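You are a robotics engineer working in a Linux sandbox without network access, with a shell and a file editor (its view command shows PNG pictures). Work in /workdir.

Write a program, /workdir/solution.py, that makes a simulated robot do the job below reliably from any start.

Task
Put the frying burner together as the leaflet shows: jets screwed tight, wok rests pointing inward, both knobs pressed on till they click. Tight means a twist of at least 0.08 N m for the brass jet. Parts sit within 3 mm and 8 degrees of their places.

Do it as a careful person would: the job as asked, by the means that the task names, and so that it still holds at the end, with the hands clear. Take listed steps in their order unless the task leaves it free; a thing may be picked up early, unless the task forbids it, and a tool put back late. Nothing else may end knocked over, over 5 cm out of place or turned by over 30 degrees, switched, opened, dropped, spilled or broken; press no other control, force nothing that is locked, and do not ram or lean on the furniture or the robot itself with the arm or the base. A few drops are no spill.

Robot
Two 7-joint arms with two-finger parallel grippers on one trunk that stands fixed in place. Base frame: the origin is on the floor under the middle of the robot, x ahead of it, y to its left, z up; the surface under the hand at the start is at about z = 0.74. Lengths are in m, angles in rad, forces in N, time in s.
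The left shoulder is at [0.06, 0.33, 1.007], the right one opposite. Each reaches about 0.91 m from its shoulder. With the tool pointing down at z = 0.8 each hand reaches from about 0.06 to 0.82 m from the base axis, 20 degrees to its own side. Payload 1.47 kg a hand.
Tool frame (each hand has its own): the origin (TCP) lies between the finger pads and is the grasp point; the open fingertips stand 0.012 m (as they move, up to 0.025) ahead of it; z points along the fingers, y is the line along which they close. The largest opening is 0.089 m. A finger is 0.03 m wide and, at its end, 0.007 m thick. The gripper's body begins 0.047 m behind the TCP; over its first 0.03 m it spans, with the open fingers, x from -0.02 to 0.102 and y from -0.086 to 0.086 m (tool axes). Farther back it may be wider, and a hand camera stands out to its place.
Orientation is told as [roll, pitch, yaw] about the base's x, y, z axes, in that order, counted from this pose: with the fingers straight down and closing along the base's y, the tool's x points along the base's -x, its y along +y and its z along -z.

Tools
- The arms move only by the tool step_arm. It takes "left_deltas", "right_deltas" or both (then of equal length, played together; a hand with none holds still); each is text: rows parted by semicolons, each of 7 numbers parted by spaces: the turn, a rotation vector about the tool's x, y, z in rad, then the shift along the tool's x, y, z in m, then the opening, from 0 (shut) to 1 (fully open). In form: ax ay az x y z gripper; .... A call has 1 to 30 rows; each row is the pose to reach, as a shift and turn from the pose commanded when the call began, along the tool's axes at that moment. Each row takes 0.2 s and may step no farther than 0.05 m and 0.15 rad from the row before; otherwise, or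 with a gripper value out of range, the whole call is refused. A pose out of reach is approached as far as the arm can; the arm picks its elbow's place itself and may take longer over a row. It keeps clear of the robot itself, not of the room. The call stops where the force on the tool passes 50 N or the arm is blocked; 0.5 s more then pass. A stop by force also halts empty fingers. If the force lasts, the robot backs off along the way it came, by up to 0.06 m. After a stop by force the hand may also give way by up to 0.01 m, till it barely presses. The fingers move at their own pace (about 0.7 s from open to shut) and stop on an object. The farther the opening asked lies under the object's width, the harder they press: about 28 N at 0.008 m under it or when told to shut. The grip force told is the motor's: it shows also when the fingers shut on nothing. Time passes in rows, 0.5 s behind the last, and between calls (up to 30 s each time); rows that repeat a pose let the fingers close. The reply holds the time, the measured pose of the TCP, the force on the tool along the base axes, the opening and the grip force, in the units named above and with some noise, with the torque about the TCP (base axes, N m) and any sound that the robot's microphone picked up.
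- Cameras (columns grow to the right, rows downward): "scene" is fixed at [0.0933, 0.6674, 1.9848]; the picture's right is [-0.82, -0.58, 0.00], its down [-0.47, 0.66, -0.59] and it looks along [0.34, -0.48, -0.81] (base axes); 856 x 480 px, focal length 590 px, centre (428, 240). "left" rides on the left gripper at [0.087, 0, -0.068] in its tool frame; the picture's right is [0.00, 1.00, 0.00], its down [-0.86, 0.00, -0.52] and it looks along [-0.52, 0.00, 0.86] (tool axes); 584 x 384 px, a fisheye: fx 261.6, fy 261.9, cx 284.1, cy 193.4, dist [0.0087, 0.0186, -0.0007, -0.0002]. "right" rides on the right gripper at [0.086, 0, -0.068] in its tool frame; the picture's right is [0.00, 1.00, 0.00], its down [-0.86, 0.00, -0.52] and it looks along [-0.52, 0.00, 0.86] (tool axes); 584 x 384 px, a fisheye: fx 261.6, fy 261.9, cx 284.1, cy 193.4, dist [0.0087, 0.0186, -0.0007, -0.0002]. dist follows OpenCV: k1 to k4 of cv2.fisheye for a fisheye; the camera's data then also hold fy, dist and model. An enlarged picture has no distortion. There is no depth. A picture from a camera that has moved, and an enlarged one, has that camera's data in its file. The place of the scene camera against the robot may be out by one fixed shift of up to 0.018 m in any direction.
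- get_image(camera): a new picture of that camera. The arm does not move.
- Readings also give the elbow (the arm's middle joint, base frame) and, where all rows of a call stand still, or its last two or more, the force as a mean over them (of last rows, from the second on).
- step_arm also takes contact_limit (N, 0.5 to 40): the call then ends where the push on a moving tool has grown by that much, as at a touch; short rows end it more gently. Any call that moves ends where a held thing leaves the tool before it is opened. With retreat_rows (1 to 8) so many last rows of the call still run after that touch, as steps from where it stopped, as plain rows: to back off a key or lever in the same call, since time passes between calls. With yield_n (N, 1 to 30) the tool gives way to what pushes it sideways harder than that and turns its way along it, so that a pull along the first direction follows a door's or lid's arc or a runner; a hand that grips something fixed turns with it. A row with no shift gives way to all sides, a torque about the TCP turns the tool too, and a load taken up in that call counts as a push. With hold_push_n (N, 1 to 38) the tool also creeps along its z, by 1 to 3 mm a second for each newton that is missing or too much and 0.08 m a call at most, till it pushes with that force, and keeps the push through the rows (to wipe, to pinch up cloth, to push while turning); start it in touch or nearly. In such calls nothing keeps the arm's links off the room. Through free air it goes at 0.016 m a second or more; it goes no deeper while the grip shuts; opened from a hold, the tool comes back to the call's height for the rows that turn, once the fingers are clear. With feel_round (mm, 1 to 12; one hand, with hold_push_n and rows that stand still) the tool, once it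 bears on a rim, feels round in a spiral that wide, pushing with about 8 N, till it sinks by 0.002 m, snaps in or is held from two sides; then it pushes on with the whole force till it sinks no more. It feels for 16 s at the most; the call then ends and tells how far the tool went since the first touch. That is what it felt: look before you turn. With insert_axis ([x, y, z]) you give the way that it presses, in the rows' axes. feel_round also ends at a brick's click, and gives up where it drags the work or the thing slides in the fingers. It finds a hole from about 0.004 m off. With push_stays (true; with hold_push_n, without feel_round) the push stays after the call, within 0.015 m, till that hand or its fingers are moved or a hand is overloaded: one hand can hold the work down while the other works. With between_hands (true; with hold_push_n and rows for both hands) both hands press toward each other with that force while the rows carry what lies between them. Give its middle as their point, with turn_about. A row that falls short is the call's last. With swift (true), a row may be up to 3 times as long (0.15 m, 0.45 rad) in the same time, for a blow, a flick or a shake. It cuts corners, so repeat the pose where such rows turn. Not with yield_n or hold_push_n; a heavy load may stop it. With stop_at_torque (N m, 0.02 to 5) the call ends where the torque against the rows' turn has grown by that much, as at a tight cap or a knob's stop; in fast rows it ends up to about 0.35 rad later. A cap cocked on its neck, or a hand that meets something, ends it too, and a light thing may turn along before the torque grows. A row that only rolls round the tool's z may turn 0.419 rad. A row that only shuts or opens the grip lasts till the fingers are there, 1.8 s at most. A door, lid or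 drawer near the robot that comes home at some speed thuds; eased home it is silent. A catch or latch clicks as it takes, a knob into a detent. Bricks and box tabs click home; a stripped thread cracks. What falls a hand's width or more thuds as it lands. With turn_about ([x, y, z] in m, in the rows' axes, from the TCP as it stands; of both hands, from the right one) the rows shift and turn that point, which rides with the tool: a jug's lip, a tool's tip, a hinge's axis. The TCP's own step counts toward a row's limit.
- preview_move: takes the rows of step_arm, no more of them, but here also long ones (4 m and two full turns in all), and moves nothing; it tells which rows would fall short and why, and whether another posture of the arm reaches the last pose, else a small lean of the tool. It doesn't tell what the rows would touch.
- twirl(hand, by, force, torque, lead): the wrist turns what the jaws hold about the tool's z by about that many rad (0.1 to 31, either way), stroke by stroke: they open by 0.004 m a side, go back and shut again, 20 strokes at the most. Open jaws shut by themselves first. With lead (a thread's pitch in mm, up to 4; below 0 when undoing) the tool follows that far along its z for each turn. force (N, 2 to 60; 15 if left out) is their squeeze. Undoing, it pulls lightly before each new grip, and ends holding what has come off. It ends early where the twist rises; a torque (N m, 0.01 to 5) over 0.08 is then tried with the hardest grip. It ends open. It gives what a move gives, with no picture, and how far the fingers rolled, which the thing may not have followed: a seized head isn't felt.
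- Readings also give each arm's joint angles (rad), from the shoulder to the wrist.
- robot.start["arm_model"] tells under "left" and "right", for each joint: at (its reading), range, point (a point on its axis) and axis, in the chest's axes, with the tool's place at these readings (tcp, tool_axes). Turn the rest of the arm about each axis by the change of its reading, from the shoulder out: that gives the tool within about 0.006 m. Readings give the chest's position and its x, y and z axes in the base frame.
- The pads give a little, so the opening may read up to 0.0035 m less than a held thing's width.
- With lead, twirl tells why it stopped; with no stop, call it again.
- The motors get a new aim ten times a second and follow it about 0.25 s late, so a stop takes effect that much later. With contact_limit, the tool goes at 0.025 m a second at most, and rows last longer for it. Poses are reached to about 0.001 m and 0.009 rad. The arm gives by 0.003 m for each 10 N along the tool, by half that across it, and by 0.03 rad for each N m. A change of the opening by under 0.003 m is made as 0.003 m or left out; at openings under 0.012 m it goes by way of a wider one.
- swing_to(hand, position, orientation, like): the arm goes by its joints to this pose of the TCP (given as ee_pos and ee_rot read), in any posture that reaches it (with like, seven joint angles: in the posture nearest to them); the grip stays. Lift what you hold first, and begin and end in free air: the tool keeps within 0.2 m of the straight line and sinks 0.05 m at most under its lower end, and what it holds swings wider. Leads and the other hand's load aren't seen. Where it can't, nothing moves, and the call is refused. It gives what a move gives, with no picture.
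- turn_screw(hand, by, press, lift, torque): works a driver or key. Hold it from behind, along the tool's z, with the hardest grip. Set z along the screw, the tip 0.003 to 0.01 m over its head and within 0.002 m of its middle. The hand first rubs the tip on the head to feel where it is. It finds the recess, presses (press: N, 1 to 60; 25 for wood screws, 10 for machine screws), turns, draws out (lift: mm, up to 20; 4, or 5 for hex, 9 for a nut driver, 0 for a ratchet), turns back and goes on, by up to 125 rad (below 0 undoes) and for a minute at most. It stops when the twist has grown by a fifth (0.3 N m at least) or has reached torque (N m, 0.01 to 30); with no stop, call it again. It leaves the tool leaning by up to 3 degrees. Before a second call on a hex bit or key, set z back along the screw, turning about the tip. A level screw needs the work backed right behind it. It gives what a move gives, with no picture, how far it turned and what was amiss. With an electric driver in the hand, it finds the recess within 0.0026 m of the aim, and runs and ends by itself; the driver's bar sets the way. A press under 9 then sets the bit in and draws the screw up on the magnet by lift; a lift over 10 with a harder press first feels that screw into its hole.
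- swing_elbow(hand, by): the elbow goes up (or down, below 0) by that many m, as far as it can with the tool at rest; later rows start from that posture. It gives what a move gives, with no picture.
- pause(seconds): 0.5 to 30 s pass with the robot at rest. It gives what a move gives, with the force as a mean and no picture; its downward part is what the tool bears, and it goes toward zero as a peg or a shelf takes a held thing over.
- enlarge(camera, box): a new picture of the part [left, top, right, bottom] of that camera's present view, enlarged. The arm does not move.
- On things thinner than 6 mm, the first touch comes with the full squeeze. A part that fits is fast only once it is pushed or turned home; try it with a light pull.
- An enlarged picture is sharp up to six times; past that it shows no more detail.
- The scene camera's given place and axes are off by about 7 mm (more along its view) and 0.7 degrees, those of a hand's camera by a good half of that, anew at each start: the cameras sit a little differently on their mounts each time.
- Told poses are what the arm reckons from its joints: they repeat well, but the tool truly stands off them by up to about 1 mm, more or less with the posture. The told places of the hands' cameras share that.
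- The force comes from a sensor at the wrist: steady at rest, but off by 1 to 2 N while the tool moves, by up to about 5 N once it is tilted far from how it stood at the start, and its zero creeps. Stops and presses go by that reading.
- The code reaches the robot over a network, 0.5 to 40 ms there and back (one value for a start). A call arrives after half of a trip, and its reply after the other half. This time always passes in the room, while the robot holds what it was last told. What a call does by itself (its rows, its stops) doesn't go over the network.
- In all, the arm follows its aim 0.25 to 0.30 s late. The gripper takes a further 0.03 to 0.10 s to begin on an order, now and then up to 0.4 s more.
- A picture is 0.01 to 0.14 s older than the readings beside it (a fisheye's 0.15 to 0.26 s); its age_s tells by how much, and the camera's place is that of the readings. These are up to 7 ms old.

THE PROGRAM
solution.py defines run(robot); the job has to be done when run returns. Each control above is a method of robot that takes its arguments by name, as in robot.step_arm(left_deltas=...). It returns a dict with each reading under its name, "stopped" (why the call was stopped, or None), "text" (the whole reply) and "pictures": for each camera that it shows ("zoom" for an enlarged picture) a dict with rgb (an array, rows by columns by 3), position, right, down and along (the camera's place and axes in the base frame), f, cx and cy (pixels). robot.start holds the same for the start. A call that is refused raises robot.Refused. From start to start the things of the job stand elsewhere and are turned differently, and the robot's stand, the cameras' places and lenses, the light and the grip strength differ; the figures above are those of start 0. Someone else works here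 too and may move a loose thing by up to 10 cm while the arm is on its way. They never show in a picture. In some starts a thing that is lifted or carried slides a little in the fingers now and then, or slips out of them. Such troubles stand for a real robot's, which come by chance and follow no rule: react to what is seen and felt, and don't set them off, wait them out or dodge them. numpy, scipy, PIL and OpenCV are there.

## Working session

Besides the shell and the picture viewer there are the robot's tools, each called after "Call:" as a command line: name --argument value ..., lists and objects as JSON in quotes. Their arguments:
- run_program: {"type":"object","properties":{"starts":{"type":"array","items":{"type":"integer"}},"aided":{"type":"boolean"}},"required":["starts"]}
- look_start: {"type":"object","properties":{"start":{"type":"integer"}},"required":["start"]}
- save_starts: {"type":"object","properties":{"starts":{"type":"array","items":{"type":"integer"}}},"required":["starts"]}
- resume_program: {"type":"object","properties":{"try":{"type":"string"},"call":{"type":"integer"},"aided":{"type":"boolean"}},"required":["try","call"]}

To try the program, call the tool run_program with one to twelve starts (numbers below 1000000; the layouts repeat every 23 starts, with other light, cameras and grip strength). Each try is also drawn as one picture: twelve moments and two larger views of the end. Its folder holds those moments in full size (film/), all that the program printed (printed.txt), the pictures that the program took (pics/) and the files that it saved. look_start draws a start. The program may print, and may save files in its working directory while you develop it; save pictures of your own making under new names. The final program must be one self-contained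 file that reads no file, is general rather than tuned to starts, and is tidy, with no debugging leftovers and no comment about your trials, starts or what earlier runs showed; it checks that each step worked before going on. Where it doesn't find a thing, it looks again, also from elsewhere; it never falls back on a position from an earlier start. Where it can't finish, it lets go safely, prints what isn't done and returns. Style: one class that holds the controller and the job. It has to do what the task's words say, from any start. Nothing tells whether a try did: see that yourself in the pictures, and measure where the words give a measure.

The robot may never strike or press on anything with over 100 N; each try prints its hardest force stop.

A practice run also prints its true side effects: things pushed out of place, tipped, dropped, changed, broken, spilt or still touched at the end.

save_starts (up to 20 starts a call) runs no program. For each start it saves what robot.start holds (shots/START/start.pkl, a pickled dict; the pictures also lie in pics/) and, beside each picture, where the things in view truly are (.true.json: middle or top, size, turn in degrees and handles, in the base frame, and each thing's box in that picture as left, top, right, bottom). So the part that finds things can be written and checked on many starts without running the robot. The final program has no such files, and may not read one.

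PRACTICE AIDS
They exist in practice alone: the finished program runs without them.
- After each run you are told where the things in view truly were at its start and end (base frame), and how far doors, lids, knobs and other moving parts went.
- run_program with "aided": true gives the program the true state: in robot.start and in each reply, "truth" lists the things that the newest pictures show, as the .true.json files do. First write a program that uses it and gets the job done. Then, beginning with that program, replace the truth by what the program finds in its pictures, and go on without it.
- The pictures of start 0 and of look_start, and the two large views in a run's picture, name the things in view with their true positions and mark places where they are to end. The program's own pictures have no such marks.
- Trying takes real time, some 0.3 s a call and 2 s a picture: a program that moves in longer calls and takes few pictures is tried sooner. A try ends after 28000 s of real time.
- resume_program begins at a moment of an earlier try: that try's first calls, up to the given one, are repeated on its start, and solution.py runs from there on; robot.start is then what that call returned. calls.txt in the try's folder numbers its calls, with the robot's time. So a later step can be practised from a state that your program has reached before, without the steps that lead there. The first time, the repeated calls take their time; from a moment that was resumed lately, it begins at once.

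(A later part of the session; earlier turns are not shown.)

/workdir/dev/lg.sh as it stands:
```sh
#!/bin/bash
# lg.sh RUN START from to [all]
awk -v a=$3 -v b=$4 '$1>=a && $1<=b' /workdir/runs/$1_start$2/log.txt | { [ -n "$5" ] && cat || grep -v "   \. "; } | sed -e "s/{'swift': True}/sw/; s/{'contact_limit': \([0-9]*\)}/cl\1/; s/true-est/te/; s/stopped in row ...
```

Call:
run_program --starts '[46,47,48,49,50,51,52,53,54,55,56,57]' --aided true

```text
start 46: the program ran to its end; ended at 1157 s after 899 calls; force stops 0; side effects: none; picture: runs/019_start46/film.png
truly, at the start (base frame, m): fibre seal middle [0.519, 0.186, 0.744], turned -91.0 degrees; burner head middle [0.643, 0.168, 0.766], turned -56.0 degrees; flame spreader middle [0.445, 0.174, 0.755], turned -83.0 degrees; wind shield middle [0.601, 0.407, 0.76], turned -17.0 degrees; wok rest middle [0.394, -0.277, 0.781], turned -72.0 degrees; wok rest middle [0.64, -0.226, 0.781], turned -86.0 degrees; wok rest middle [0.811, -0.35, 0.781], turned 18.0 degrees; wok rest middle [0.515, -0.427, 0.781], turned -148.0 degrees; brass jet middle [0.724, -0.251, 0.755], turned 45.0 degrees; brass jet middle [0.722, -0.481, 0.755], turned -43.0 degrees; brass jet middle [0.368, -0.177, 0.755], turned -176.0 degrees; brass jet middle [0.469, -0.353, 0.748], turned -13.0 degrees; brass jet middle [0.744, -0.208, 0.755], turned -112.0 degrees; brass jet middle [0.365, -0.385, 0.755], turned 6.0 degrees; red valve knob middle [0.425, 0.005, 0.756], turned -73.0 degrees; black valve knob middle [0.513, 0.252, 0.756], turned 85.0 degrees
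truly, at the end (base frame, m): burner head middle [0.665, -0.02, 0.824], turned -92.0 degrees; flame spreader middle [0.665, -0.019, 0.849], turned -114.0 degrees; wind shield middle [0.666, -0.02, 0.81], turned -107.0 degrees; wok rest middle [0.604, -0.082, 0.831], turned -135.0 degrees; wok rest middle [0.603, 0.042, 0.831], turned 135.0 degrees; wok rest middle [0.728, 0.042, 0.831], turned 46.0 degrees; wok rest middle [0.727, -0.082, 0.831], turned -45.0 degrees; brass jet middle [0.699, -0.041, 0.828], turned 44.0 degrees; brass jet middle [0.7, -0.001, 0.828], turned 4.0 degrees; brass jet middle [0.663, -0.06, 0.828], turned 85.0 degrees; brass jet middle [0.629, -0.039, 0.828], turned -138.0 degrees; brass jet middle [0.666, 0.02, 0.828], turned -89.0 degrees; brass jet middle [0.63, 0.001, 0.828], turned 134.0 degrees; red valve knob middle [0.517, 0.007, 0.792], turned -42.0 degrees; black valve knob middle [0.517, -0.047, 0.792], turned 24.0 degrees; jet rack middle [0.525, -0.254, 0.748], turned -95.0 degrees
The burner is put together.

start 47: the program ran to its end; ended at 1329 s after 981 calls; force stops 0; side effects: none; picture: runs/019_start47/film.png
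truly, at the start (base frame, m): fibre seal middle [0.42, 0.004, 0.744], turned 41.0 degrees; burner head middle [0.675, 0.193, 0.766], turned 32.0 degrees; flame spreader middle [0.375, 0.097, 0.755], turned -36.0 degrees; wind shield middle [0.733, 0.408, 0.76], turned 54.0 degrees; wok rest middle [0.711, -0.405, 0.781], turned 12.0 degrees; wok rest middle [0.379, -0.212, 0.781], turned 4.0 degrees; wok rest middle [0.623, -0.488, 0.781], turned 101.0 degrees; wok rest middle [0.812, -0.34, 0.781], turned 102.0 degrees; brass jet middle [0.411, -0.162, 0.755], turned -178.0 degrees; brass jet middle [0.489, -0.251, 0.755], turned -120.0 degrees; brass jet middle [0.573, -0.17, 0.763], turned 82.0 degrees; brass jet middle [0.615, -0.274, 0.763], turned 148.0 degrees; brass jet middle [0.467, 0.022, 0.749], turned 131.0 degrees; brass jet middle [0.718, -0.277, 0.755], turned -168.0 degrees; red valve knob middle [0.619, -0.334, 0.756], turned 140.0 degrees; black valve knob middle [0.529, 0.132, 0.756], turned -31.0 degrees
truly, at the end (base frame, m): burner head middle [0.666, -0.02, 0.824], turned 29.0 degrees; flame spreader middle [0.666, -0.02, 0.849], turned -9.0 degrees; wind shield middle [0.665, -0.02, 0.81], turned -36.0 degrees; wok rest middle [0.728, 0.043, 0.831], turned 45.0 degrees; wok rest middle [0.603, 0.042, 0.831], turned 135.0 degrees; wok rest middle [0.727, -0.082, 0.831], turned -45.0 degrees; wok rest middle [0.602, -0.082, 0.831], turned -135.0 degrees; brass jet middle [0.631, 0.001, 0.828], turned 123.0 degrees; brass jet middle [0.665, -0.06, 0.828], turned -78.0 degrees; brass jet middle [0.7, 0.0, 0.828], turned 90.0 degrees; brass jet middle [0.666, 0.02, 0.828], turned -168.0 degrees; brass jet middle [0.631, -0.039, 0.828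], turned -145.0 degrees; brass jet middle [0.7, -0.04, 0.828], turned -121.0 degrees; red valve knob middle [0.517, 0.007, 0.792], turned -148.0 degrees; black valve knob middle [0.517, -0.047, 0.792], turned -7.0 degrees
Setback: the shield has slipped out of the fingers.
Setback: the rest does not go into its seat.
The burner is put together.

start 48: the program ran to its end; ended at 1499 s after 1035 calls; force stops 0; side effects: none; picture: runs/019_start48/film.png
truly, at the start (base frame, m): fibre seal middle [0.456, 0.086, 0.744], turned -121.0 degrees; burner head middle [0.723, 0.218, 0.766], turned -84.0 degrees; flame spreader middle [0.513, 0.251, 0.755], turned -98.0 degrees; wind shield middle [0.627, 0.438, 0.76], turned 90.0 degrees; wok rest middle [0.725, -0.258, 0.781], turned -153.0 degrees; wok rest middle [0.586, -0.381, 0.781], turned 28.0 degrees; wok rest middle [0.807, -0.334, 0.781], turned 45.0 degrees; wok rest middle [0.779, -0.166, 0.781], turned -97.0 degrees; brass jet middle [0.584, -0.097, 0.755], turned -66.0 degrees; brass jet middle [0.523, -0.152, 0.755], turned -116.0 degrees; brass jet middle [0.487, -0.279, 0.755], turned 81.0 degrees; brass jet middle [0.499, -0.07, 0.755], turned -1.0 degrees; brass jet middle [0.581, -0.26, 0.763], turned 163.0 degrees; brass jet middle [0.631, -0.107, 0.748], turned 120.0 degrees; red valve knob middle [0.389, -0.036, 0.756], turned -151.0 degrees; black valve knob middle [0.444, 0.212, 0.756], turned 128.0 degrees
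truly, at the end (base frame, m): burner head middle [0.715, 0.03, 0.824], turned -89.0 degrees; flame spreader middle [0.715, 0.029, 0.849], turned -144.0 degrees; wind shield middle [0.715, 0.03, 0.81], turned 0.0 degrees; wok rest middle [0.653, -0.032, 0.831], turned -135.0 degrees; wok rest middle [0.653, 0.093, 0.831], turned 135.0 degrees; wok rest middle [0.777, 0.093, 0.831], turned 45.0 degrees; wok rest middle [0.778, -0.032, 0.831], turned -45.0 degrees; brass jet middle [0.75, 0.011, 0.828], turned -53.0 degrees; brass jet middle [0.714, 0.07, 0.828], turned -119.0 degrees; brass jet middle [0.68, 0.049, 0.828], turned 132.0 degrees; brass jet middle [0.749, 0.051, 0.828], turned 44.0 degrees; brass jet middle [0.716, -0.01, 0.828], turned -145.0 degrees; brass jet middle [0.681, 0.009, 0.828], turned 76.0 degrees; red valve knob middle [0.567, 0.057, 0.792], turned -128.0 degrees; black valve knob middle [0.567, 0.003, 0.792], turned 78.0 degrees
Setback: the shield is not where it was.
The burner is put together.

start 49: the program ran to its end; ended at 1154 s after 910 calls; force stops 0; side effects: none; picture: runs/019_start49/film.png
truly, at the start (base frame, m): fibre seal middle [0.477, 0.152, 0.744], turned 175.0 degrees; burner head middle [0.694, 0.154, 0.766], turned 20.0 degrees; flame spreader middle [0.435, 0.039, 0.755], turned 109.0 degrees; wind shield middle [0.653, 0.334, 0.76], turned 103.0 degrees; wok rest middle [0.512, -0.398, 0.781], turned -104.0 degrees; wok rest middle [0.411, -0.403, 0.781], turned -37.0 degrees; wok rest middle [0.711, -0.181, 0.781], turned 0.0 degrees; wok rest middle [0.399, -0.205, 0.781], turned 31.0 degrees; brass jet middle [0.695, -0.295, 0.755], turned -8.0 degrees; brass jet middle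 [0.609, -0.184, 0.755], turned -129.0 degrees; brass jet middle [0.354, -0.073, 0.755], turned 152.0 degrees; brass jet middle [0.655, -0.268, 0.755], turned -62.0 degrees; brass jet middle [0.699, -0.248, 0.755], turned -38.0 degrees; brass jet middle [0.634, -0.386, 0.755], turned 41.0 degrees; red valve knob middle [0.526, -0.126, 0.756], turned 133.0 degrees; black valve knob middle [0.433, -0.038, 0.756], turned 105.0 degrees
truly, at the end (base frame, m): burner head middle [0.665, -0.02, 0.824], turned 29.0 degrees; flame spreader middle [0.666, -0.019, 0.849], turned 94.0 degrees; wind shield middle [0.665, -0.02, 0.81], turned 119.0 degrees; wok rest middle [0.727, -0.082, 0.831], turned -45.0 degrees; wok rest middle [0.603, -0.082, 0.831], turned -135.0 degrees; wok rest middle [0.728, 0.043, 0.831], turned 46.0 degrees; wok rest middle [0.603, 0.043, 0.831], turned 135.0 degrees; brass jet middle [0.666, 0.02, 0.828], turned 46.0 degrees; brass jet middle [0.631, 0.0, 0.828], turned -119.0 degrees; brass jet middle [0.7, -0.001, 0.828], turned -164.0 degrees; brass jet middle [0.7, -0.041, 0.828], turned -55.0 degrees; brass jet middle [0.63, -0.04, 0.828], turned -30.0 degrees; brass jet middle [0.665, -0.06, 0.828], turned 119.0 degrees; red valve knob middle [0.517, 0.007, 0.792], turned 121.0 degrees; black valve knob middle [0.517, -0.047, 0.792], turned 136.0 degrees; jet rack middle [0.53, -0.275, 0.748], turned -90.0 degrees
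The burner is put together.

start 50: the program ran to its end; ended at 1026 s after 824 calls; force stops 0; side effects: none; picture: runs/019_start50/film.png
truly, at the start (base frame, m): fibre seal middle [0.332, -0.124, 0.744], turned -113.0 degrees; burner head middle [0.7, 0.11, 0.766], turned 49.0 degrees; flame spreader middle [0.365, 0.003, 0.755], turned 29.0 degrees; wind shield middle [0.673, 0.309, 0.76], turned 152.0 degrees; wok rest middle [0.666, -0.521, 0.781], turned 87.0 degrees; wok rest middle [0.555, -0.474, 0.781], turned -148.0 degrees; wok rest middle [0.427, -0.327, 0.781], turned 84.0 degrees; wok rest middle [0.679, -0.306, 0.781], turned 27.0 degrees; brass jet middle [0.69, -0.399, 0.755], turned -65.0 degrees; brass jet middle [0.754, -0.425, 0.755], turned -177.0 degrees; brass jet middle [0.643, -0.245, 0.755], turned 157.0 degrees; brass jet middle [0.51, 0.016, 0.755], turned 149.0 degrees; brass jet middle [0.377, -0.336, 0.755], turned -60.0 degrees; brass jet middle [0.702, -0.256, 0.755], turned -80.0 degrees; red valve knob middle [0.635, -0.399, 0.756], turned 131.0 degrees; black valve knob middle [0.504, 0.155, 0.756], turned -16.0 degrees
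truly, at the end (base frame, m): burner head middle [0.665, -0.07, 0.824], turned 30.0 degrees; flame spreader middle [0.666, -0.07, 0.849], turned 0.0 degrees; wind shield middle [0.665, -0.07, 0.81], turned 75.0 degrees; wok rest middle [0.603, -0.007, 0.831], turned 136.0 degrees; wok rest middle [0.727, -0.132, 0.831], turned -45.0 degrees; wok rest middle [0.603, -0.132, 0.831], turned -135.0 degrees; wok rest middle [0.728, -0.007, 0.831], turned 45.0 degrees; brass jet middle [0.7, -0.09, 0.828], turned -89.0 degrees; brass jet middle [0.665, -0.11, 0.828], turned -131.0 degrees; brass jet middle [0.631, -0.05, 0.828], turned 156.0 degrees; brass jet middle [0.631, -0.09, 0.828], turned -35.0 degrees; brass jet middle [0.665, -0.03, 0.828], turned -48.0 degrees; red valve knob middle [0.517, -0.043, 0.792], turned -151.0 degrees; black valve knob middle [0.517, -0.097, 0.792], turned 12.0 degrees; jet rack middle [0.53, -0.325, 0.748], turned -90.0 degrees; sambal cup middle [0.475, 0.845, 0.757], turned -90.0 degrees
solution.py:1442: RuntimeWarning: invalid value encountered in arccos
  self.log('strokes', plan.hand, plan.swift, plan.span, np.degrees(np.arccos(-start[2, 2])))  # DEV
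Setback: the jet is not between the fingers.
The burner is put together.

start 51: the program ran to its end; ended at 1122 s after 932 calls; force stops 0; side effects: none; picture: runs/019_start51/film.png
truly, at the start (base frame, m): fibre seal middle [0.726, 0.189, 0.744], turned 76.0 degrees; burner head middle [0.635, 0.064, 0.766], turned -93.0 degrees; flame spreader middle [0.352, 0.014, 0.755], turned 131.0 degrees; wind shield middle [0.493, 0.32, 0.76], turned -119.0 degrees; wok rest middle [0.655, -0.276, 0.781], turned -137.0 degrees; wok rest middle [0.481, -0.23, 0.781], turned -95.0 degrees; wok rest middle [0.747, -0.287, 0.781], turned -116.0 degrees; wok rest middle [0.311, -0.287, 0.781], turned -178.0 degrees; brass jet middle [0.433, -0.403, 0.755], turned 34.0 degrees; brass jet middle [0.515, -0.428, 0.748], turned 89.0 degrees; brass jet middle [0.644, -0.562, 0.755], turned 54.0 degrees; brass jet middle [0.782, -0.466, 0.755], turned 85.0 degrees; brass jet middle [0.599, -0.524, 0.755], turned 122.0 degrees; brass jet middle [0.699, -0.51, 0.755], turned -52.0 degrees; red valve knob middle [0.427, -0.495, 0.756], turned -180.0 degrees; black valve knob middle [0.338, -0.223, 0.756], turned -9.0 degrees
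truly, at the end (base frame, m): burner head middle [0.665, -0.12, 0.824], turned -88.0 degrees; flame spreader middle [0.665, -0.12, 0.849], turned 101.0 degrees; wind shield middle [0.666, -0.119, 0.81], turned -100.0 degrees; wok rest middle [0.727, -0.181, 0.831], turned -45.0 degrees; wok rest middle [0.728, -0.057, 0.831], turned 45.0 degrees; wok rest middle [0.603, -0.058, 0.831], turned 135.0 degrees; wok rest middle [0.603, -0.181, 0.831], turned -135.0 degrees; brass jet middle [0.7, -0.139, 0.828], turned 18.0 degrees; brass jet middle [0.631, -0.141, 0.828], turned -103.0 degrees; brass jet middle [0.699, -0.099, 0.828], turned 99.0 degrees; brass jet middle [0.63, -0.101, 0.828], turned 57.0 degrees; brass jet middle [0.664, -0.08, 0.828], turned -127.0 degrees; brass jet middle [0.666, -0.16, 0.828], turned 17.0 degrees; red valve knob middle [0.517, -0.093, 0.792], turned -164.0 degrees; black valve knob middle [0.517, -0.147, 0.792], turned 36.0 degrees; jet rack middle [0.582, -0.399, 0.748], turned -90.0 degrees
Setback: the seal is not where it was.
The burner is put together.

start 52: the program ran to its end; ended at 1270 s after 981 calls; force stops 0; side effects: none; picture: runs/019_start52/film.png
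truly, at the start (base frame, m): fibre seal middle [0.489, 0.232, 0.744], turned -13.0 degrees; burner head middle [0.637, 0.139, 0.766], turned -27.0 degrees; flame spreader middle [0.814, 0.355, 0.755], turned -51.0 degrees; wind shield middle [0.569, 0.423, 0.76], turned -4.0 degrees; wok rest middle [0.689, -0.29, 0.781], turned -77.0 degrees; wok rest middle [0.64, -0.388, 0.781], turned -28.0 degrees; wok rest middle [0.601, -0.48, 0.781], turned -5.0 degrees; wok rest middle [0.685, -0.154, 0.781], turned -1.0 degrees; brass jet middle [0.492, 0.064, 0.755], turned 131.0 degrees; brass jet middle [0.35, -0.003, 0.755], turned 157.0 degrees; brass jet middle [0.553, -0.286, 0.763], turned 106.0 degrees; brass jet middle [0.515, -0.408, 0.755], turned -128.0 degrees; brass jet middle [0.452, -0.115, 0.755], turned 71.0 degrees; brass jet middle [0.431, -0.185, 0.755], turned -5.0 degrees; red valve knob middle [0.437, 0.024, 0.756], turned -97.0 degrees; black valve knob middle [0.594, 0.29, 0.756], turned 148.0 degrees
truly, at the end (base frame, m): burner head middle [0.665, -0.02, 0.824], turned -25.0 degrees; flame spreader middle [0.665, -0.02, 0.849], turned -78.0 degrees; wind shield middle [0.665, -0.02, 0.81], turned -96.0 degrees; wok rest middle [0.728, 0.042, 0.831], turned 46.0 degrees; wok rest middle [0.727, -0.082, 0.831], turned -45.0 degrees; wok rest middle [0.602, 0.043, 0.831], turned 136.0 degrees; wok rest middle [0.603, -0.083, 0.831], turned -136.0 degrees; brass jet middle [0.632, -0.043, 0.828], turned 96.0 degrees; brass jet middle [0.662, 0.02, 0.828], turned 176.0 degrees; brass jet middle [0.701, -0.037, 0.828], turned 105.0 degrees; brass jet middle [0.629, -0.003, 0.828], turned -99.0 degrees; brass jet middle [0.668, -0.06,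 0.828], turned 36.0 degrees; red valve knob middle [0.517, 0.007, 0.792], turned -69.0 degrees; black valve knob middle [0.517, -0.047, 0.792], turned 88.0 degrees; jet rack middle [0.537, -0.277, 0.748], turned -89.0 degrees
The burner is put together.

start 53: the program ran to its end; ended at 1136 s after 857 calls; force stops 0; side effects: none; picture: runs/019_start53/film.png
truly, at the start (base frame, m): fibre seal middle [0.441, 0.417, 0.744], turned 144.0 degrees; burner head middle [0.642, 0.216, 0.766], turned -36.0 degrees; flame spreader middle [0.494, 0.262, 0.755], turned -163.0 degrees; wind shield middle [0.613, 0.48, 0.76], turned 98.0 degrees; wok rest middle [0.663, -0.087, 0.781], turned 123.0 degrees; wok rest middle [0.795, -0.242, 0.781], turned 173.0 degrees; wok rest middle [0.539, -0.364, 0.781], turned 101.0 degrees; wok rest middle [0.699, -0.164, 0.781], turned 164.0 degrees; brass jet middle [0.621, -0.365, 0.755], turned 117.0 degrees; brass jet middle [0.592, -0.276, 0.755], turned 86.0 degrees; brass jet middle [0.392, -0.277, 0.755], turned -155.0 degrees; brass jet middle [0.416, -0.057, 0.755], turned 172.0 degrees; brass jet middle [0.451, -0.014, 0.755], turned -80.0 degrees; brass jet middle [0.766, -0.079, 0.755], turned -84.0 degrees; red valve knob middle [0.41, -0.2, 0.756], turned -138.0 degrees; black valve knob middle [0.605, 0.347, 0.756], turned -20.0 degrees
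truly, at the end (base frame, m): burner head middle [0.665, 0.08, 0.824], turned -31.0 degrees; flame spreader middle [0.666, 0.08, 0.849], turned -178.0 degrees; wind shield middle [0.666, 0.079, 0.81], turned 63.0 degrees; wok rest middle [0.603, 0.018, 0.831], turned -135.0 degrees; wok rest middle [0.603, 0.142, 0.831], turned 136.0 degrees; brass jet middle [0.631, 0.101, 0.828], turned 122.0 degrees; brass jet middle [0.664, 0.04, 0.828], turned 134.0 degrees; brass jet middle [0.667, 0.12, 0.828], turned -141.0 degrees; brass jet middle [0.7, 0.059, 0.828], turned -163.0 degrees; brass jet middle [0.63, 0.061, 0.828], turned -71.0 degrees; red valve knob middle [0.517, 0.107, 0.792], turned -92.0 degrees; black valve knob middle [0.517, 0.053, 0.792], turned -93.0 degrees
The burner is put together.

start 54: the program ran to its end; ended at 1163 s after 933 calls; force stops 0; side effects: none; picture: runs/019_start54/film.png
truly, at the start (base frame, m): fibre seal middle [0.685, 0.234, 0.744], turned 20.0 degrees; burner head middle [0.382, 0.069, 0.766], turned -159.0 degrees; flame spreader middle [0.516, 0.191, 0.755], turned 122.0 degrees; wind shield middle [0.709, 0.434, 0.76], turned -102.0 degrees; wok rest middle [0.785, -0.348, 0.781], turned -131.0 degrees; wok rest middle [0.624, -0.473, 0.781], turned 44.0 degrees; wok rest middle [0.674, -0.161, 0.781], turned 23.0 degrees; wok rest middle [0.467, -0.397, 0.781], turned -57.0 degrees; brass jet middle [0.564, -0.411, 0.755], turned 163.0 degrees; brass jet middle [0.55, -0.234, 0.763], turned -42.0 degrees; brass jet middle [0.748, -0.486, 0.755], turned 158.0 degrees; brass jet middle [0.386, -0.153, 0.755], turned -152.0 degrees; brass jet middle [0.678, -0.321, 0.755], turned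 -32.0 degrees; brass jet middle [0.832, -0.445, 0.755], turned -166.0 degrees; red valve knob middle [0.392, -0.096, 0.756], turned 117.0 degrees; black valve knob middle [0.381, 0.236, 0.756], turned -127.0 degrees
truly, at the end (base frame, m): burner head middle [0.665, -0.02, 0.824], turned -153.0 degrees; flame spreader middle [0.665, -0.02, 0.849], turned 104.0 degrees; wind shield middle [0.665, -0.02, 0.81], turned -89.0 degrees; wok rest middle [0.603, -0.082, 0.831], turned -135.0 degrees; wok rest middle [0.728, 0.043, 0.831], turned 45.0 degrees; wok rest middle [0.603, 0.043, 0.831], turned 135.0 degrees; wok rest middle [0.728, -0.082, 0.831], turned -45.0 degrees; brass jet middle [0.632, 0.002, 0.828], turned -76.0 degrees; brass jet middle [0.668, 0.02, 0.828], turned -4.0 degrees; brass jet middle [0.701, -0.002, 0.828], turned -166.0 degrees; brass jet middle [0.663, -0.06, 0.828], turned -150.0 degrees; brass jet middle [0.699, -0.042, 0.828], turned -34.0 degrees; brass jet middle [0.629, -0.038, 0.828], turned -127.0 degrees; red valve knob middle [0.517, 0.007, 0.792], turned 144.0 degrees; black valve knob middle [0.517, -0.047, 0.792], turned 175.0 degrees; jet rack middle [0.524, -0.268, 0.748], turned -98.0 degrees
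Setback: the jet is not where it was.
The burner is put together.

start 55: the program ran to its end; ended at 1220 s after 892 calls; force stops 0; side effects: none; picture: runs/019_start55/film.png
truly, at the start (base frame, m): fibre seal middle [0.399, 0.035, 0.744], turned -107.0 degrees; burner head middle [0.661, 0.112, 0.766], turned 38.0 degrees; flame spreader middle [0.353, 0.251, 0.755], turned -24.0 degrees; wind shield middle [0.64, 0.32, 0.76], turned -155.0 degrees; wok rest middle [0.573, -0.401, 0.781], turned -126.0 degrees; wok rest middle [0.845, -0.389, 0.781], turned 35.0 degrees; wok rest middle [0.678, -0.212, 0.781], turned -50.0 degrees; wok rest middle [0.802, -0.289, 0.781], turned 0.0 degrees; brass jet middle [0.507, -0.33, 0.755], turned -114.0 degrees; brass jet middle [0.592, -0.232, 0.763], turned -134.0 degrees; brass jet middle [0.646, -0.385, 0.755], turned 39.0 degrees; brass jet middle [0.451, -0.265, 0.755], turned -25.0 degrees; brass jet middle [0.366, -0.203, 0.755], turned 143.0 degrees; brass jet middle [0.633, -0.336, 0.755], turned -45.0 degrees; red valve knob middle [0.399, -0.05, 0.756], turned 55.0 degrees; black valve knob middle [0.434, -0.124, 0.756], turned -143.0 degrees
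truly, at the end (base frame, m): burner head middle [0.665, -0.02, 0.824], turned 31.0 degrees; flame spreader middle [0.665, -0.019, 0.849], turned -55.0 degrees; wind shield middle [0.665, -0.02, 0.81], turned 130.0 degrees; wok rest middle [0.603, 0.043, 0.831], turned 135.0 degrees; wok rest middle [0.728, -0.082, 0.831], turned -45.0 degrees; brass jet middle [0.631, -0.001, 0.828], turned -106.0 degrees; brass jet middle [0.666, -0.06, 0.828], turned -83.0 degrees; brass jet middle [0.7, -0.04, 0.828], turned -24.0 degrees; brass jet middle [0.631, -0.041, 0.828], turned 151.0 degrees; brass jet middle [0.665, 0.02, 0.828], turned 19.0 degrees; red valve knob middle [0.517, 0.007, 0.792], turned -1.0 degrees; black valve knob middle [0.517, -0.047, 0.792], turned -108.0 degrees
Setback: the red knob is not where it was.
The burner is put together.

start 56: the program ran to its end; ended at 1122 s after 854 calls; force stops 0; side effects: none; picture: runs/019_start56/film.png
truly, at the start (base frame, m): fibre seal middle [0.52, 0.255, 0.744], turned 105.0 degrees; burner head middle [0.698, 0.161, 0.766], turned 27.0 degrees; flame spreader middle [0.365, 0.24, 0.755], turned 67.0 degrees; wind shield middle [0.674, 0.409, 0.76], turned 151.0 degrees; wok rest middle [0.362, -0.096, 0.781], turned -154.0 degrees; wok rest middle [0.584, -0.141, 0.781], turned -21.0 degrees; wok rest middle [0.578, -0.439, 0.781], turned 35.0 degrees; wok rest middle [0.872, -0.303, 0.781], turned 67.0 degrees; brass jet middle [0.715, -0.172, 0.755], turned 81.0 degrees; brass jet middle [0.513, -0.159, 0.755], turned 163.0 degrees; brass jet middle [0.683, -0.408, 0.755], turned -11.0 degrees; brass jet middle [0.618, -0.266, 0.755], turned 76.0 degrees; brass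 jet middle [0.39, -0.283, 0.755], turned 57.0 degrees; brass jet middle [0.678, -0.212, 0.755], turned -26.0 degrees; red valve knob middle [0.484, 0.049, 0.756], turned 81.0 degrees; black valve knob middle [0.417, 0.162, 0.756], turned -129.0 degrees
truly, at the end (base frame, m): burner head middle [0.665, -0.02, 0.824], turned 30.0 degrees; flame spreader middle [0.666, -0.02, 0.849], turned 28.0 degrees; wind shield middle [0.666, -0.019, 0.81], turned 165.0 degrees; wok rest middle [0.727, -0.082, 0.831], turned -45.0 degrees; wok rest middle [0.603, 0.043, 0.831], turned 135.0 degrees; wok rest middle [0.727, 0.043, 0.831], turned 44.0 degrees; wok rest middle [0.603, -0.082, 0.831], turned -135.0 degrees; brass jet middle [0.631, 0.0, 0.828], turned 151.0 degrees; brass jet middle [0.665, 0.02, 0.828], turned -162.0 degrees; brass jet middle [0.7, 0.0, 0.828], turned 25.0 degrees; brass jet middle [0.7, -0.04, 0.828], turned 75.0 degrees; brass jet middle [0.631, -0.04, 0.828], turned 80.0 degrees; brass jet middle [0.666, -0.06, 0.828], turned 15.0 degrees; red valve knob middle [0.517, 0.007, 0.792], turned 46.0 degrees; black valve knob middle [0.517, -0.047, 0.792], turned -114.0 degrees; jet rack middle [0.53, -0.275, 0.748], turned -90.0 degrees
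The burner is put together.

start 57: the program ran to its end; ended at 1159 s after 891 calls; force stops 0; side effects: none; picture: runs/019_start57/film.png
truly, at the start (base frame, m): fibre seal middle [0.441, 0.263, 0.744], turned 78.0 degrees; burner head middle [0.715, 0.176, 0.766], turned 113.0 degrees; flame spreader middle [0.558, 0.249, 0.755], turned -166.0 degrees; wind shield middle [0.727, 0.373, 0.76], turned -91.0 degrees; wok rest middle [0.515, 0.156, 0.781], turned -85.0 degrees; wok rest middle [0.686, -0.198, 0.781], turned 62.0 degrees; wok rest middle [0.605, -0.329, 0.781], turned -179.0 degrees; wok rest middle [0.889, -0.253, 0.781], turned -93.0 degrees; brass jet middle [0.764, -0.171, 0.755], turned -44.0 degrees; brass jet middle [0.467, -0.073, 0.755], turned -50.0 degrees; brass jet middle [0.411, 0.076, 0.755], turned -129.0 degrees; brass jet middle [0.59, -0.4, 0.755], turned 75.0 degrees; brass jet middle [0.394, -0.005, 0.755], turned -142.0 degrees; brass jet middle [0.669, -0.298, 0.755], turned 114.0 degrees; red valve knob middle [0.44, -0.221, 0.756], turned -170.0 degrees; black valve knob middle [0.566, 0.389, 0.756], turned 96.0 degrees
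truly, at the end (base frame, m): burner head middle [0.665, 0.03, 0.824], turned 94.0 degrees; flame spreader middle [0.665, 0.03, 0.849], turned 165.0 degrees; wind shield middle [0.665, 0.03, 0.81], turned -121.0 degrees; wok rest middle [0.728, 0.093, 0.831], turned 45.0 degrees; wok rest middle [0.727, -0.033, 0.831], turned -45.0 degrees; wok rest middle [0.603, 0.092, 0.831], turned 135.0 degrees; wok rest middle [0.603, -0.032, 0.831], turned -135.0 degrees; brass jet middle [0.632, 0.008, 0.828], turned -28.0 degrees; brass jet middle [0.701, 0.013, 0.828], turned -28.0 degrees; brass jet middle [0.663, 0.07, 0.828], turned -146.0 degrees; brass jet middle [0.629, 0.048, 0.828], turned 139.0 degrees; brass jet middle [0.698, 0.052, 0.828], turned -85.0 degrees; brass jet middle [0.668, -0.01, 0.828], turned 167.0 degrees; red valve knob middle [0.517, 0.057, 0.792], turned -114.0 degrees; black valve knob middle [0.517, 0.003, 0.792], turned 19.0 degrees
solution.py:1442: RuntimeWarning: invalid value encountered in arccos
  self.log('strokes', plan.hand, plan.swift, plan.span, np.degrees(np.arccos(-start[2, 2])))  # DEV
The burner is put together.
```

```bash
cd /workdir; for s in 46 47 48 49 50 51 52 53 54 55 56 57; do echo "$s: $(grep -c pushed runs/019_start$s/log.txt) $(grep pushed runs/019_start$s/log.txt | cut -c1-60 | tr '\n' ';') again: $(grep -h 'again\|felt' runs/019_start$s/log.txt | awk '{printf "%s %s %.1f, ", $2,$3,$4}')"; done; t=$(grep "==== seat spreader" runs/019_start52/log.txt | awk '{print $1}'); W=150 dev/lg.sh 019 52 $(echo "$t-70" | bc) $t | grep -v twist | tail -32
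```

```text
46: 2  869.8 pushed -0.07223 [-1.7, -0.8, 0.8]; 881.7 pushed 0.06915 [2.8, -0.3, 1.4]; again: again rest 10.5, . r 3.0, felt rest 0.0, 
47: 0  again: again jet 3.9, 
48: 0  again: again jet 4.0, again rest 9.3, felt rest -0.4, 
49: 0  again: again jet 4.1, again rest 0.1, 
50: 0  again: again rest 11.7, . r 3.0, felt rest 0.3, 
51: 3  835.5 pushed -0.09153 [1.7, -2.4, 0.3]; 845.8 pushed 0.05839 [1.3, 0.8, 0.5]; 856.2 pushed -0.06915 [2.2, -1.5, 1.5]; again: 
52: 3  921.9 pushed -0.09967 [-3.7, 0.1, 2.7]; 933.4 pushed 0.07866 [0.2, -0.6, 1.6]; 944.9 pushed -0.07823 [-2.4, 0.1, 2.5]; again: again jet 6.4, felt jet 5.0, again rest 4.3, felt rest 4.0, again rest 9.2, . r 3.0, felt rest -3.3, 
53: 0  again: again rest 9.8, . r 3.0, felt rest -0.5, again rest -0.0, again red 0.0, 
54: 3  853.9 pushed 0.03887 [-1.4, -1.7, 0.8]; 864.5 pushed -0.07036 [-1.6, 2.6, 0.4]; 875.3 pushed 0.06959 [-2.6, -0.8, 2.6]; again: again jet 11.1, . r 3.0, felt jet 3.5, 
55: 0  again: 
56: 0  again: again jet 10.8, . r 3.0, felt jet 2.1, again rest -0.3, again red 0.0, 
57: 3  821.7 pushed -0.0521 [-2.3, -0.9, 0.9]; 833.1 pushed 0.0497 [-1.3, -1.8, 0.5]; 844.6 pushed -0.05171 [-1.8, 0.1, 0.9]; again: bash: bc: command not found
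```

```bash
cd /workdir; grep -n "SETBACK" runs/019_start47/log.txt; t=$(grep "rest does not go" runs/019_start47/log.txt | awk '{print $1}'); W=170 dev/lg.sh 019 47 $(python3 -c "print($t-75)") $(python3 -c "print($t+70)") | grep -v " base " | head -50
```

```text
710: 982.8 SETBACK the shield has slipped out of the fingers
833:1145.0 SETBACK the rest does not go into its seat
1075.6 fit132 rest 0.80 moved -0.2 1.2 0.0 0.0 0.0 -0.9 te 0 0 1 tilt 0
1080.8 fit133 rest 0.74 moved 0.3 0.5 0.0 0.0 0.0 -0.1 te 0 -0 1 tilt 0
1082.1 gripped rest 0.012 27.8 0.02813
1083.2 fit134 rest 0.67 moved -0.5 -0.1 0.0 0.0 0.0 0.0 te 0 -0 1 tilt 0
1093.7 fit135 rest* 0.46 moved -2.8 3.3 0.2 3.3 2.5 0.3 te 2 -0 -6 tilt 2
1093.7 fit136 rest* 0.62 moved 0.1 -0.3 -0.6 0.7 0.3 -0.0 te 3 -2 -3 tilt 2
1096.8 lowered rest 16.79 [0.34 -0.40]
1098.8 fit138 rest* 0.61 moved 0.3 0.3 -0.0 0.1 0.1 -0.3 te 2 -2 -4 tilt 1
1098.8 fit139 rest* 0.69 moved -0.7 0.5 0.8 0.1 0.6 -0.4 te -0 0 0 tilt 1
1102.3 lowered rest 0.3934 [-0.13 -0.13]
1106.7 fit142 rest 0.65 moved -0.0 -0.1 0.5 -0.2 -0.3 0.4 te 0 0 0 tilt 0
1106.7 seated rest 0.6471 [-0.02 -0.14 0.54] 0.3681
1106.7 (real 3016 cpu 98 MB 320) ==== seat rest
1106.7 plan rest right 0.4269 tilts 0 0 w 0.0118 gaps 0.005 0.005 [389.9 -213.1 817.9] [594.0 50.6 867.9]
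1114.5 fit143 rest 0.79 moved 0.1 0.7 0.0 0.0 0.0 -1.4 te 1 1 1 tilt 0
1119.1 fit144 rest 0.77 moved 0.0 0.3 0.0 0.0 0.0 -0.2 te 1 1 1 tilt 0
1120.4 gripped rest 0.012 27.7 -0.3539
1121.4 fit145 rest 0.54 moved -0.2 -0.6 0.0 0.0 0.0 0.2 te 1 1 1 tilt 1
1130.6 fit146 rest* 0.57 moved -1.2 0.3 -0.1 -0.0 -0.0 0.2 te 0 0 -5 tilt 0
1130.6 fit147 rest* 0.64 moved -0.1 -0.6 0.1 -0.0 -0.2 0.8 te -0 0 -5 tilt 0
1133.9 lowered rest 16.77 [-0.32 0.55]
1135.9 fit149 rest* 0.63 moved 0.8 -0.3 0.0 -0.4 -1.3 -0.5 te 1 0 -4 tilt 7
1135.9 fit150 rest* 0.68 moved -0.3 -0.1 0.3 -0.0 -0.1 -0.8 te -2 3 1 tilt 7
1138.9 lowered rest 17.3 [-0.25 0.12]
1141.0 fit152 rest* 0.66 moved -0.2 0.3 -0.0 0.2 0.1 -0.2 te -0 0 -5 tilt 5
1141.0 fit153 rest* 0.66 moved -0.1 0.2 -0.3 0.3 0.2 -0.2 te -0 0 -5 tilt 5
1144.0 lowered rest 17.28 [0.47 0.22]
1145.0 SETBACK the rest does not go into its seat
1163.5 swung left [0.6 -0.3 -0.0 2.2 -0.0 1.3 -2.2]
1176.0 fit155 black knob 0.78 moved -0.0 0.4 0.0 0.0 0.0 5.3 te 0 0 0 tilt 0
1176.0 fit157 rest -0.08 moved -0.2 -0.5 0.8 -0.5 0.6 2.7 te 125 1 -0 tilt 0
1176.0 seated rest -0.08498 [0.00 0.00 0.00] 8.538e-07
1176.0 things 17 rack 0.58 0.597 -0.206 0.740; red knob 0.80 0.618 -0.335 0.740; rest 0.67 0.809 -0.330 0.740; black knob 0.81 0.529 0.132 0.740; rest 0.68 0.403 0.112 0.
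1176.0 plan rest left 0.3644 tilts 0 0 w 0.0118 gaps 0.005 0.005 [402.9 112.1 810.9] [594.2 50.4 860.9]
1183.7 fit158 rest 0.76 moved 0.4 0.7 0.0 0.0 0.0 0.6 te 0 0 1 tilt 0
1189.0 fit159 rest 0.77 moved 0.3 -0.1 0.0 0.0 0.0 -0.4 te 0 0 1 tilt 0
1190.2 gripped rest 0.012 27.9 0.5461
1191.3 fit160 rest 0.76 moved -0.0 -0.0 0.0 0.0 0.0 0.5 te 0 -1 1 tilt 0
1197.4 fit161 rest* 0.73 moved -0.3 -0.0 0.1 0.2 0.3 0.1 te 1 -0 0 tilt 0
1197.4 fit162 rest* 0.75 moved -0.1 -0.1 0.5 0.2 0.4 -0.0 te 1 -0 0 tilt 0
1201.0 lowered rest 0.06784 [0.05 0.62]
1204.9 fit165 rest 0.67 moved -0.1 0.5 0.5 0.6 0.4 -0.3 te 0 0 0 tilt 0
1204.9 seated rest 0.6716 [-0.12 0.47 0.52] 0.6683
1204.9 (real 3263 cpu 105 MB 337) ==== seat rest
1204.9 plan rest right 2.128 tilts 15 15 w 0.0537 gaps 0.005 0.0028 [808.5 -343.5 806.5] [606.4 -84.9 856.5]
```

```bash
cd /workdir; python3 -c "
import cv2,numpy as np
ims=[cv2.resize(cv2.imread(f'runs/019_start47/fits/{k:03d}.jpg'),(500,500)) for k in (136,139,147,150,153,162)]
cv2.imwrite('/tmp/m.png',np.vstack([np.hstack(ims[:3]),np.hstack(ims[3:])]))"; grep -h "felt rest" -B6 runs/019_start52/log.txt | cut -c1-210 | head -20
```

```text
1112.7    . r 6 {'contact_limit': 5} [589.9 55.9 877.4] F [0.3, 0.1, -2.6] Tz 0 w 0.0119 j3 0.281 
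1114.4    . r 5 {'contact_limit': 5} [589.6 56.1 865.5] F [-0.4, 0.2, -2.1] Tz -0.01 w 0.0119 j3 0.283 stopped in row 5 (right hand): TOUCH
1114.4 lowered rest 4.139 [-0.87 0.62]
1115.4    . r 2 {'contact_limit': 5} [589.3 56.6 865.7] F [-1.5, 1.2, -2.2] Tz 0 w 0.0119 j3 0.278 stopped in row 2 (right hand): TOUCH
1115.4 again rest 4.339 [-1.2 1.1]
1132.5    . r 3 {'hold_push_n': 8, 'feel_round': 3, 'insert_axis': [0.1267, 0.0089, 0.9919]} [586.6 55.8 865.4] F [4.4, -1.5, 5.2] Tz -0.11 w 0.0119 j3 0.283 the right tool went since the first touch: [-0.0027,
1132.5 felt rest 4.039 [-3.9 0.3]
--
1175.3    . r 3 {'contact_limit': 5} [607.6 -84.8 883.7] F [0.4, 0.0, -2.3] Tz -0.01 w 0.0539 j3 -0.18 
1176.7    . r 5 {'contact_limit': 5} [608.5 -84.8 877.3] F [0.1, -0.1, -2.5] Tz -0.01 w 0.0539 j3 -0.178 stopped in row 4 (right hand): TOUCH
1176.7 lowered rest 9.188 [0.44 0.36]
1177.7    . r 3 {'contact_limit': 5} [608.0 -85.3 877.3] F [0.5, 0.3, -2.1] Tz 0 w 0.0539 j3 -0.18 stopped in row 3 (right hand): TOUCH
1177.7 again rest 9.188 [-0.06 -0.14]
1185.4    . r 3 {'hold_push_n': 8, 'feel_round': 3, 'insert_axis': [0.031, -0.012, 0.9994]} [604.5 -81.4 864.8] F [0.5, -0.1, -1.7] Tz 0.01 w 0.0539 j3 -0.173 the right tool went since the first touch: [-0.0041
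1185.4 felt rest -3.312 [-3.6 3.8]
```

View /tmp/m.png

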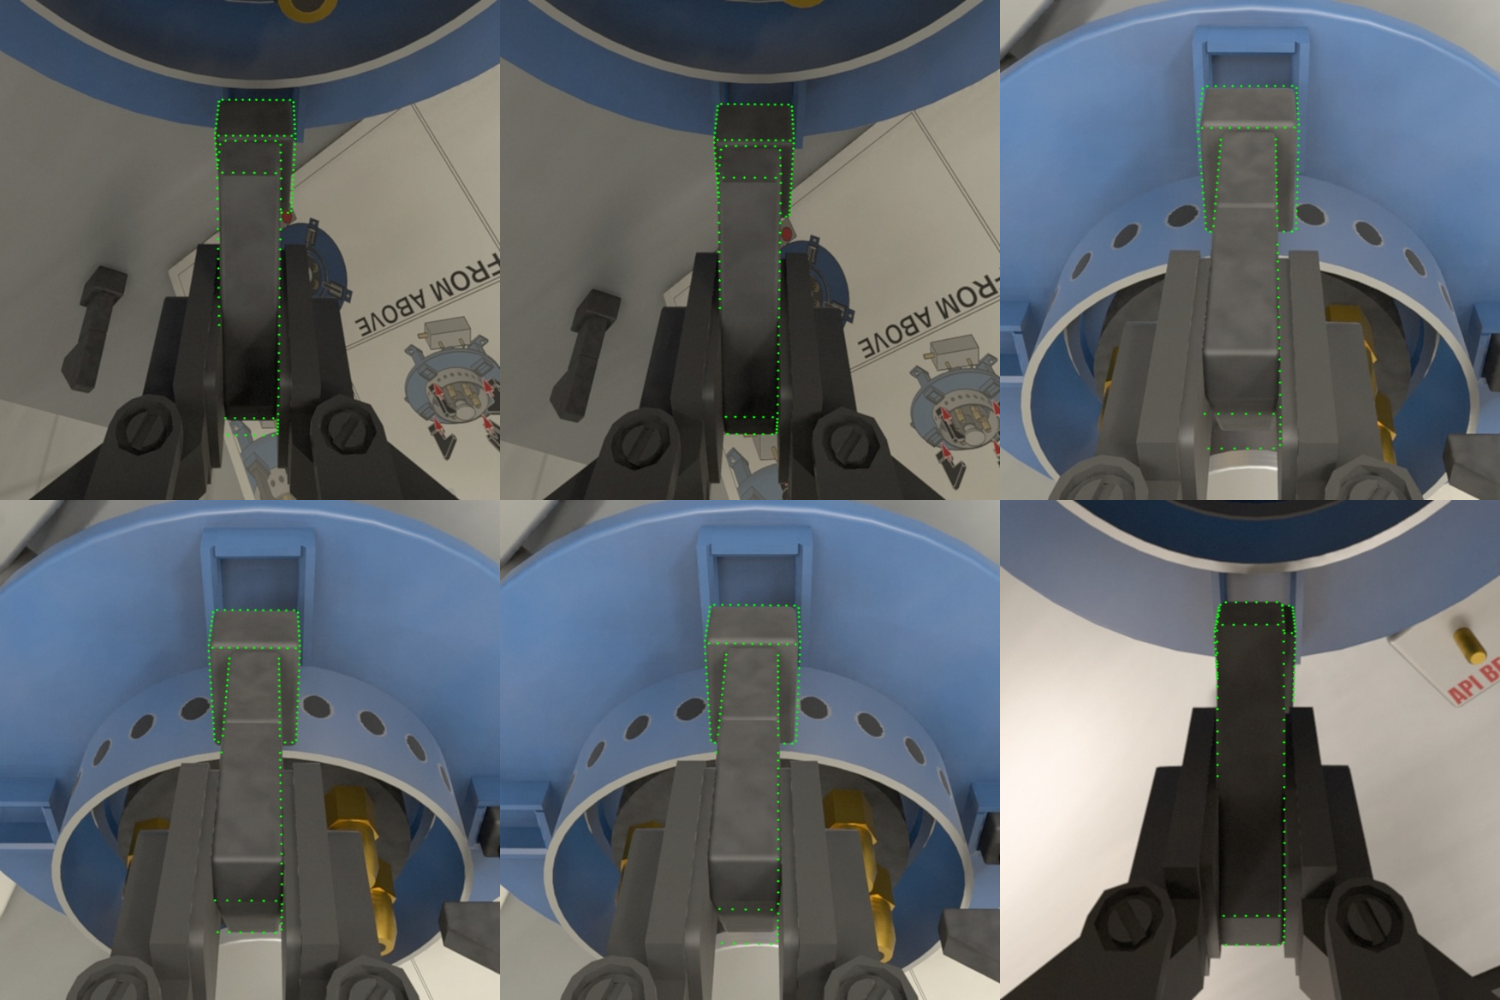

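```bash
cd /workdir; W=120 dev/lg.sh 019 47 1204 1240 | grep "fit.*rest" | head; python3 -c "
import cv2,numpy as np
ims=[cv2.resize(cv2.imread(f'runs/019_start47/fits/{k:03d}.jpg'),(750,750)) for k in (166,169)]
cv2.imwrite('/tmp/m.png',np.hstack(ims))"
```

```text
1204.9 fit165 rest 0.67 moved -0.1 0.5 0.5 0.6 0.4 -0.3 te 0 0 0 tilt 0
1226.6 fit166 rest 0.77 moved -1.3 0.7 0.0 0.0 0.0 -3.0 te 2 1 1 tilt 0
1232.0 fit167 rest 0.66 moved 0.2 0.4 0.0 0.0 0.0 0.2 te 1 1 1 tilt 0
1234.3 fit168 rest 0.68 moved 0.3 -1.2 0.0 0.0 0.0 -0.5 te 1 1 1 tilt 0
```

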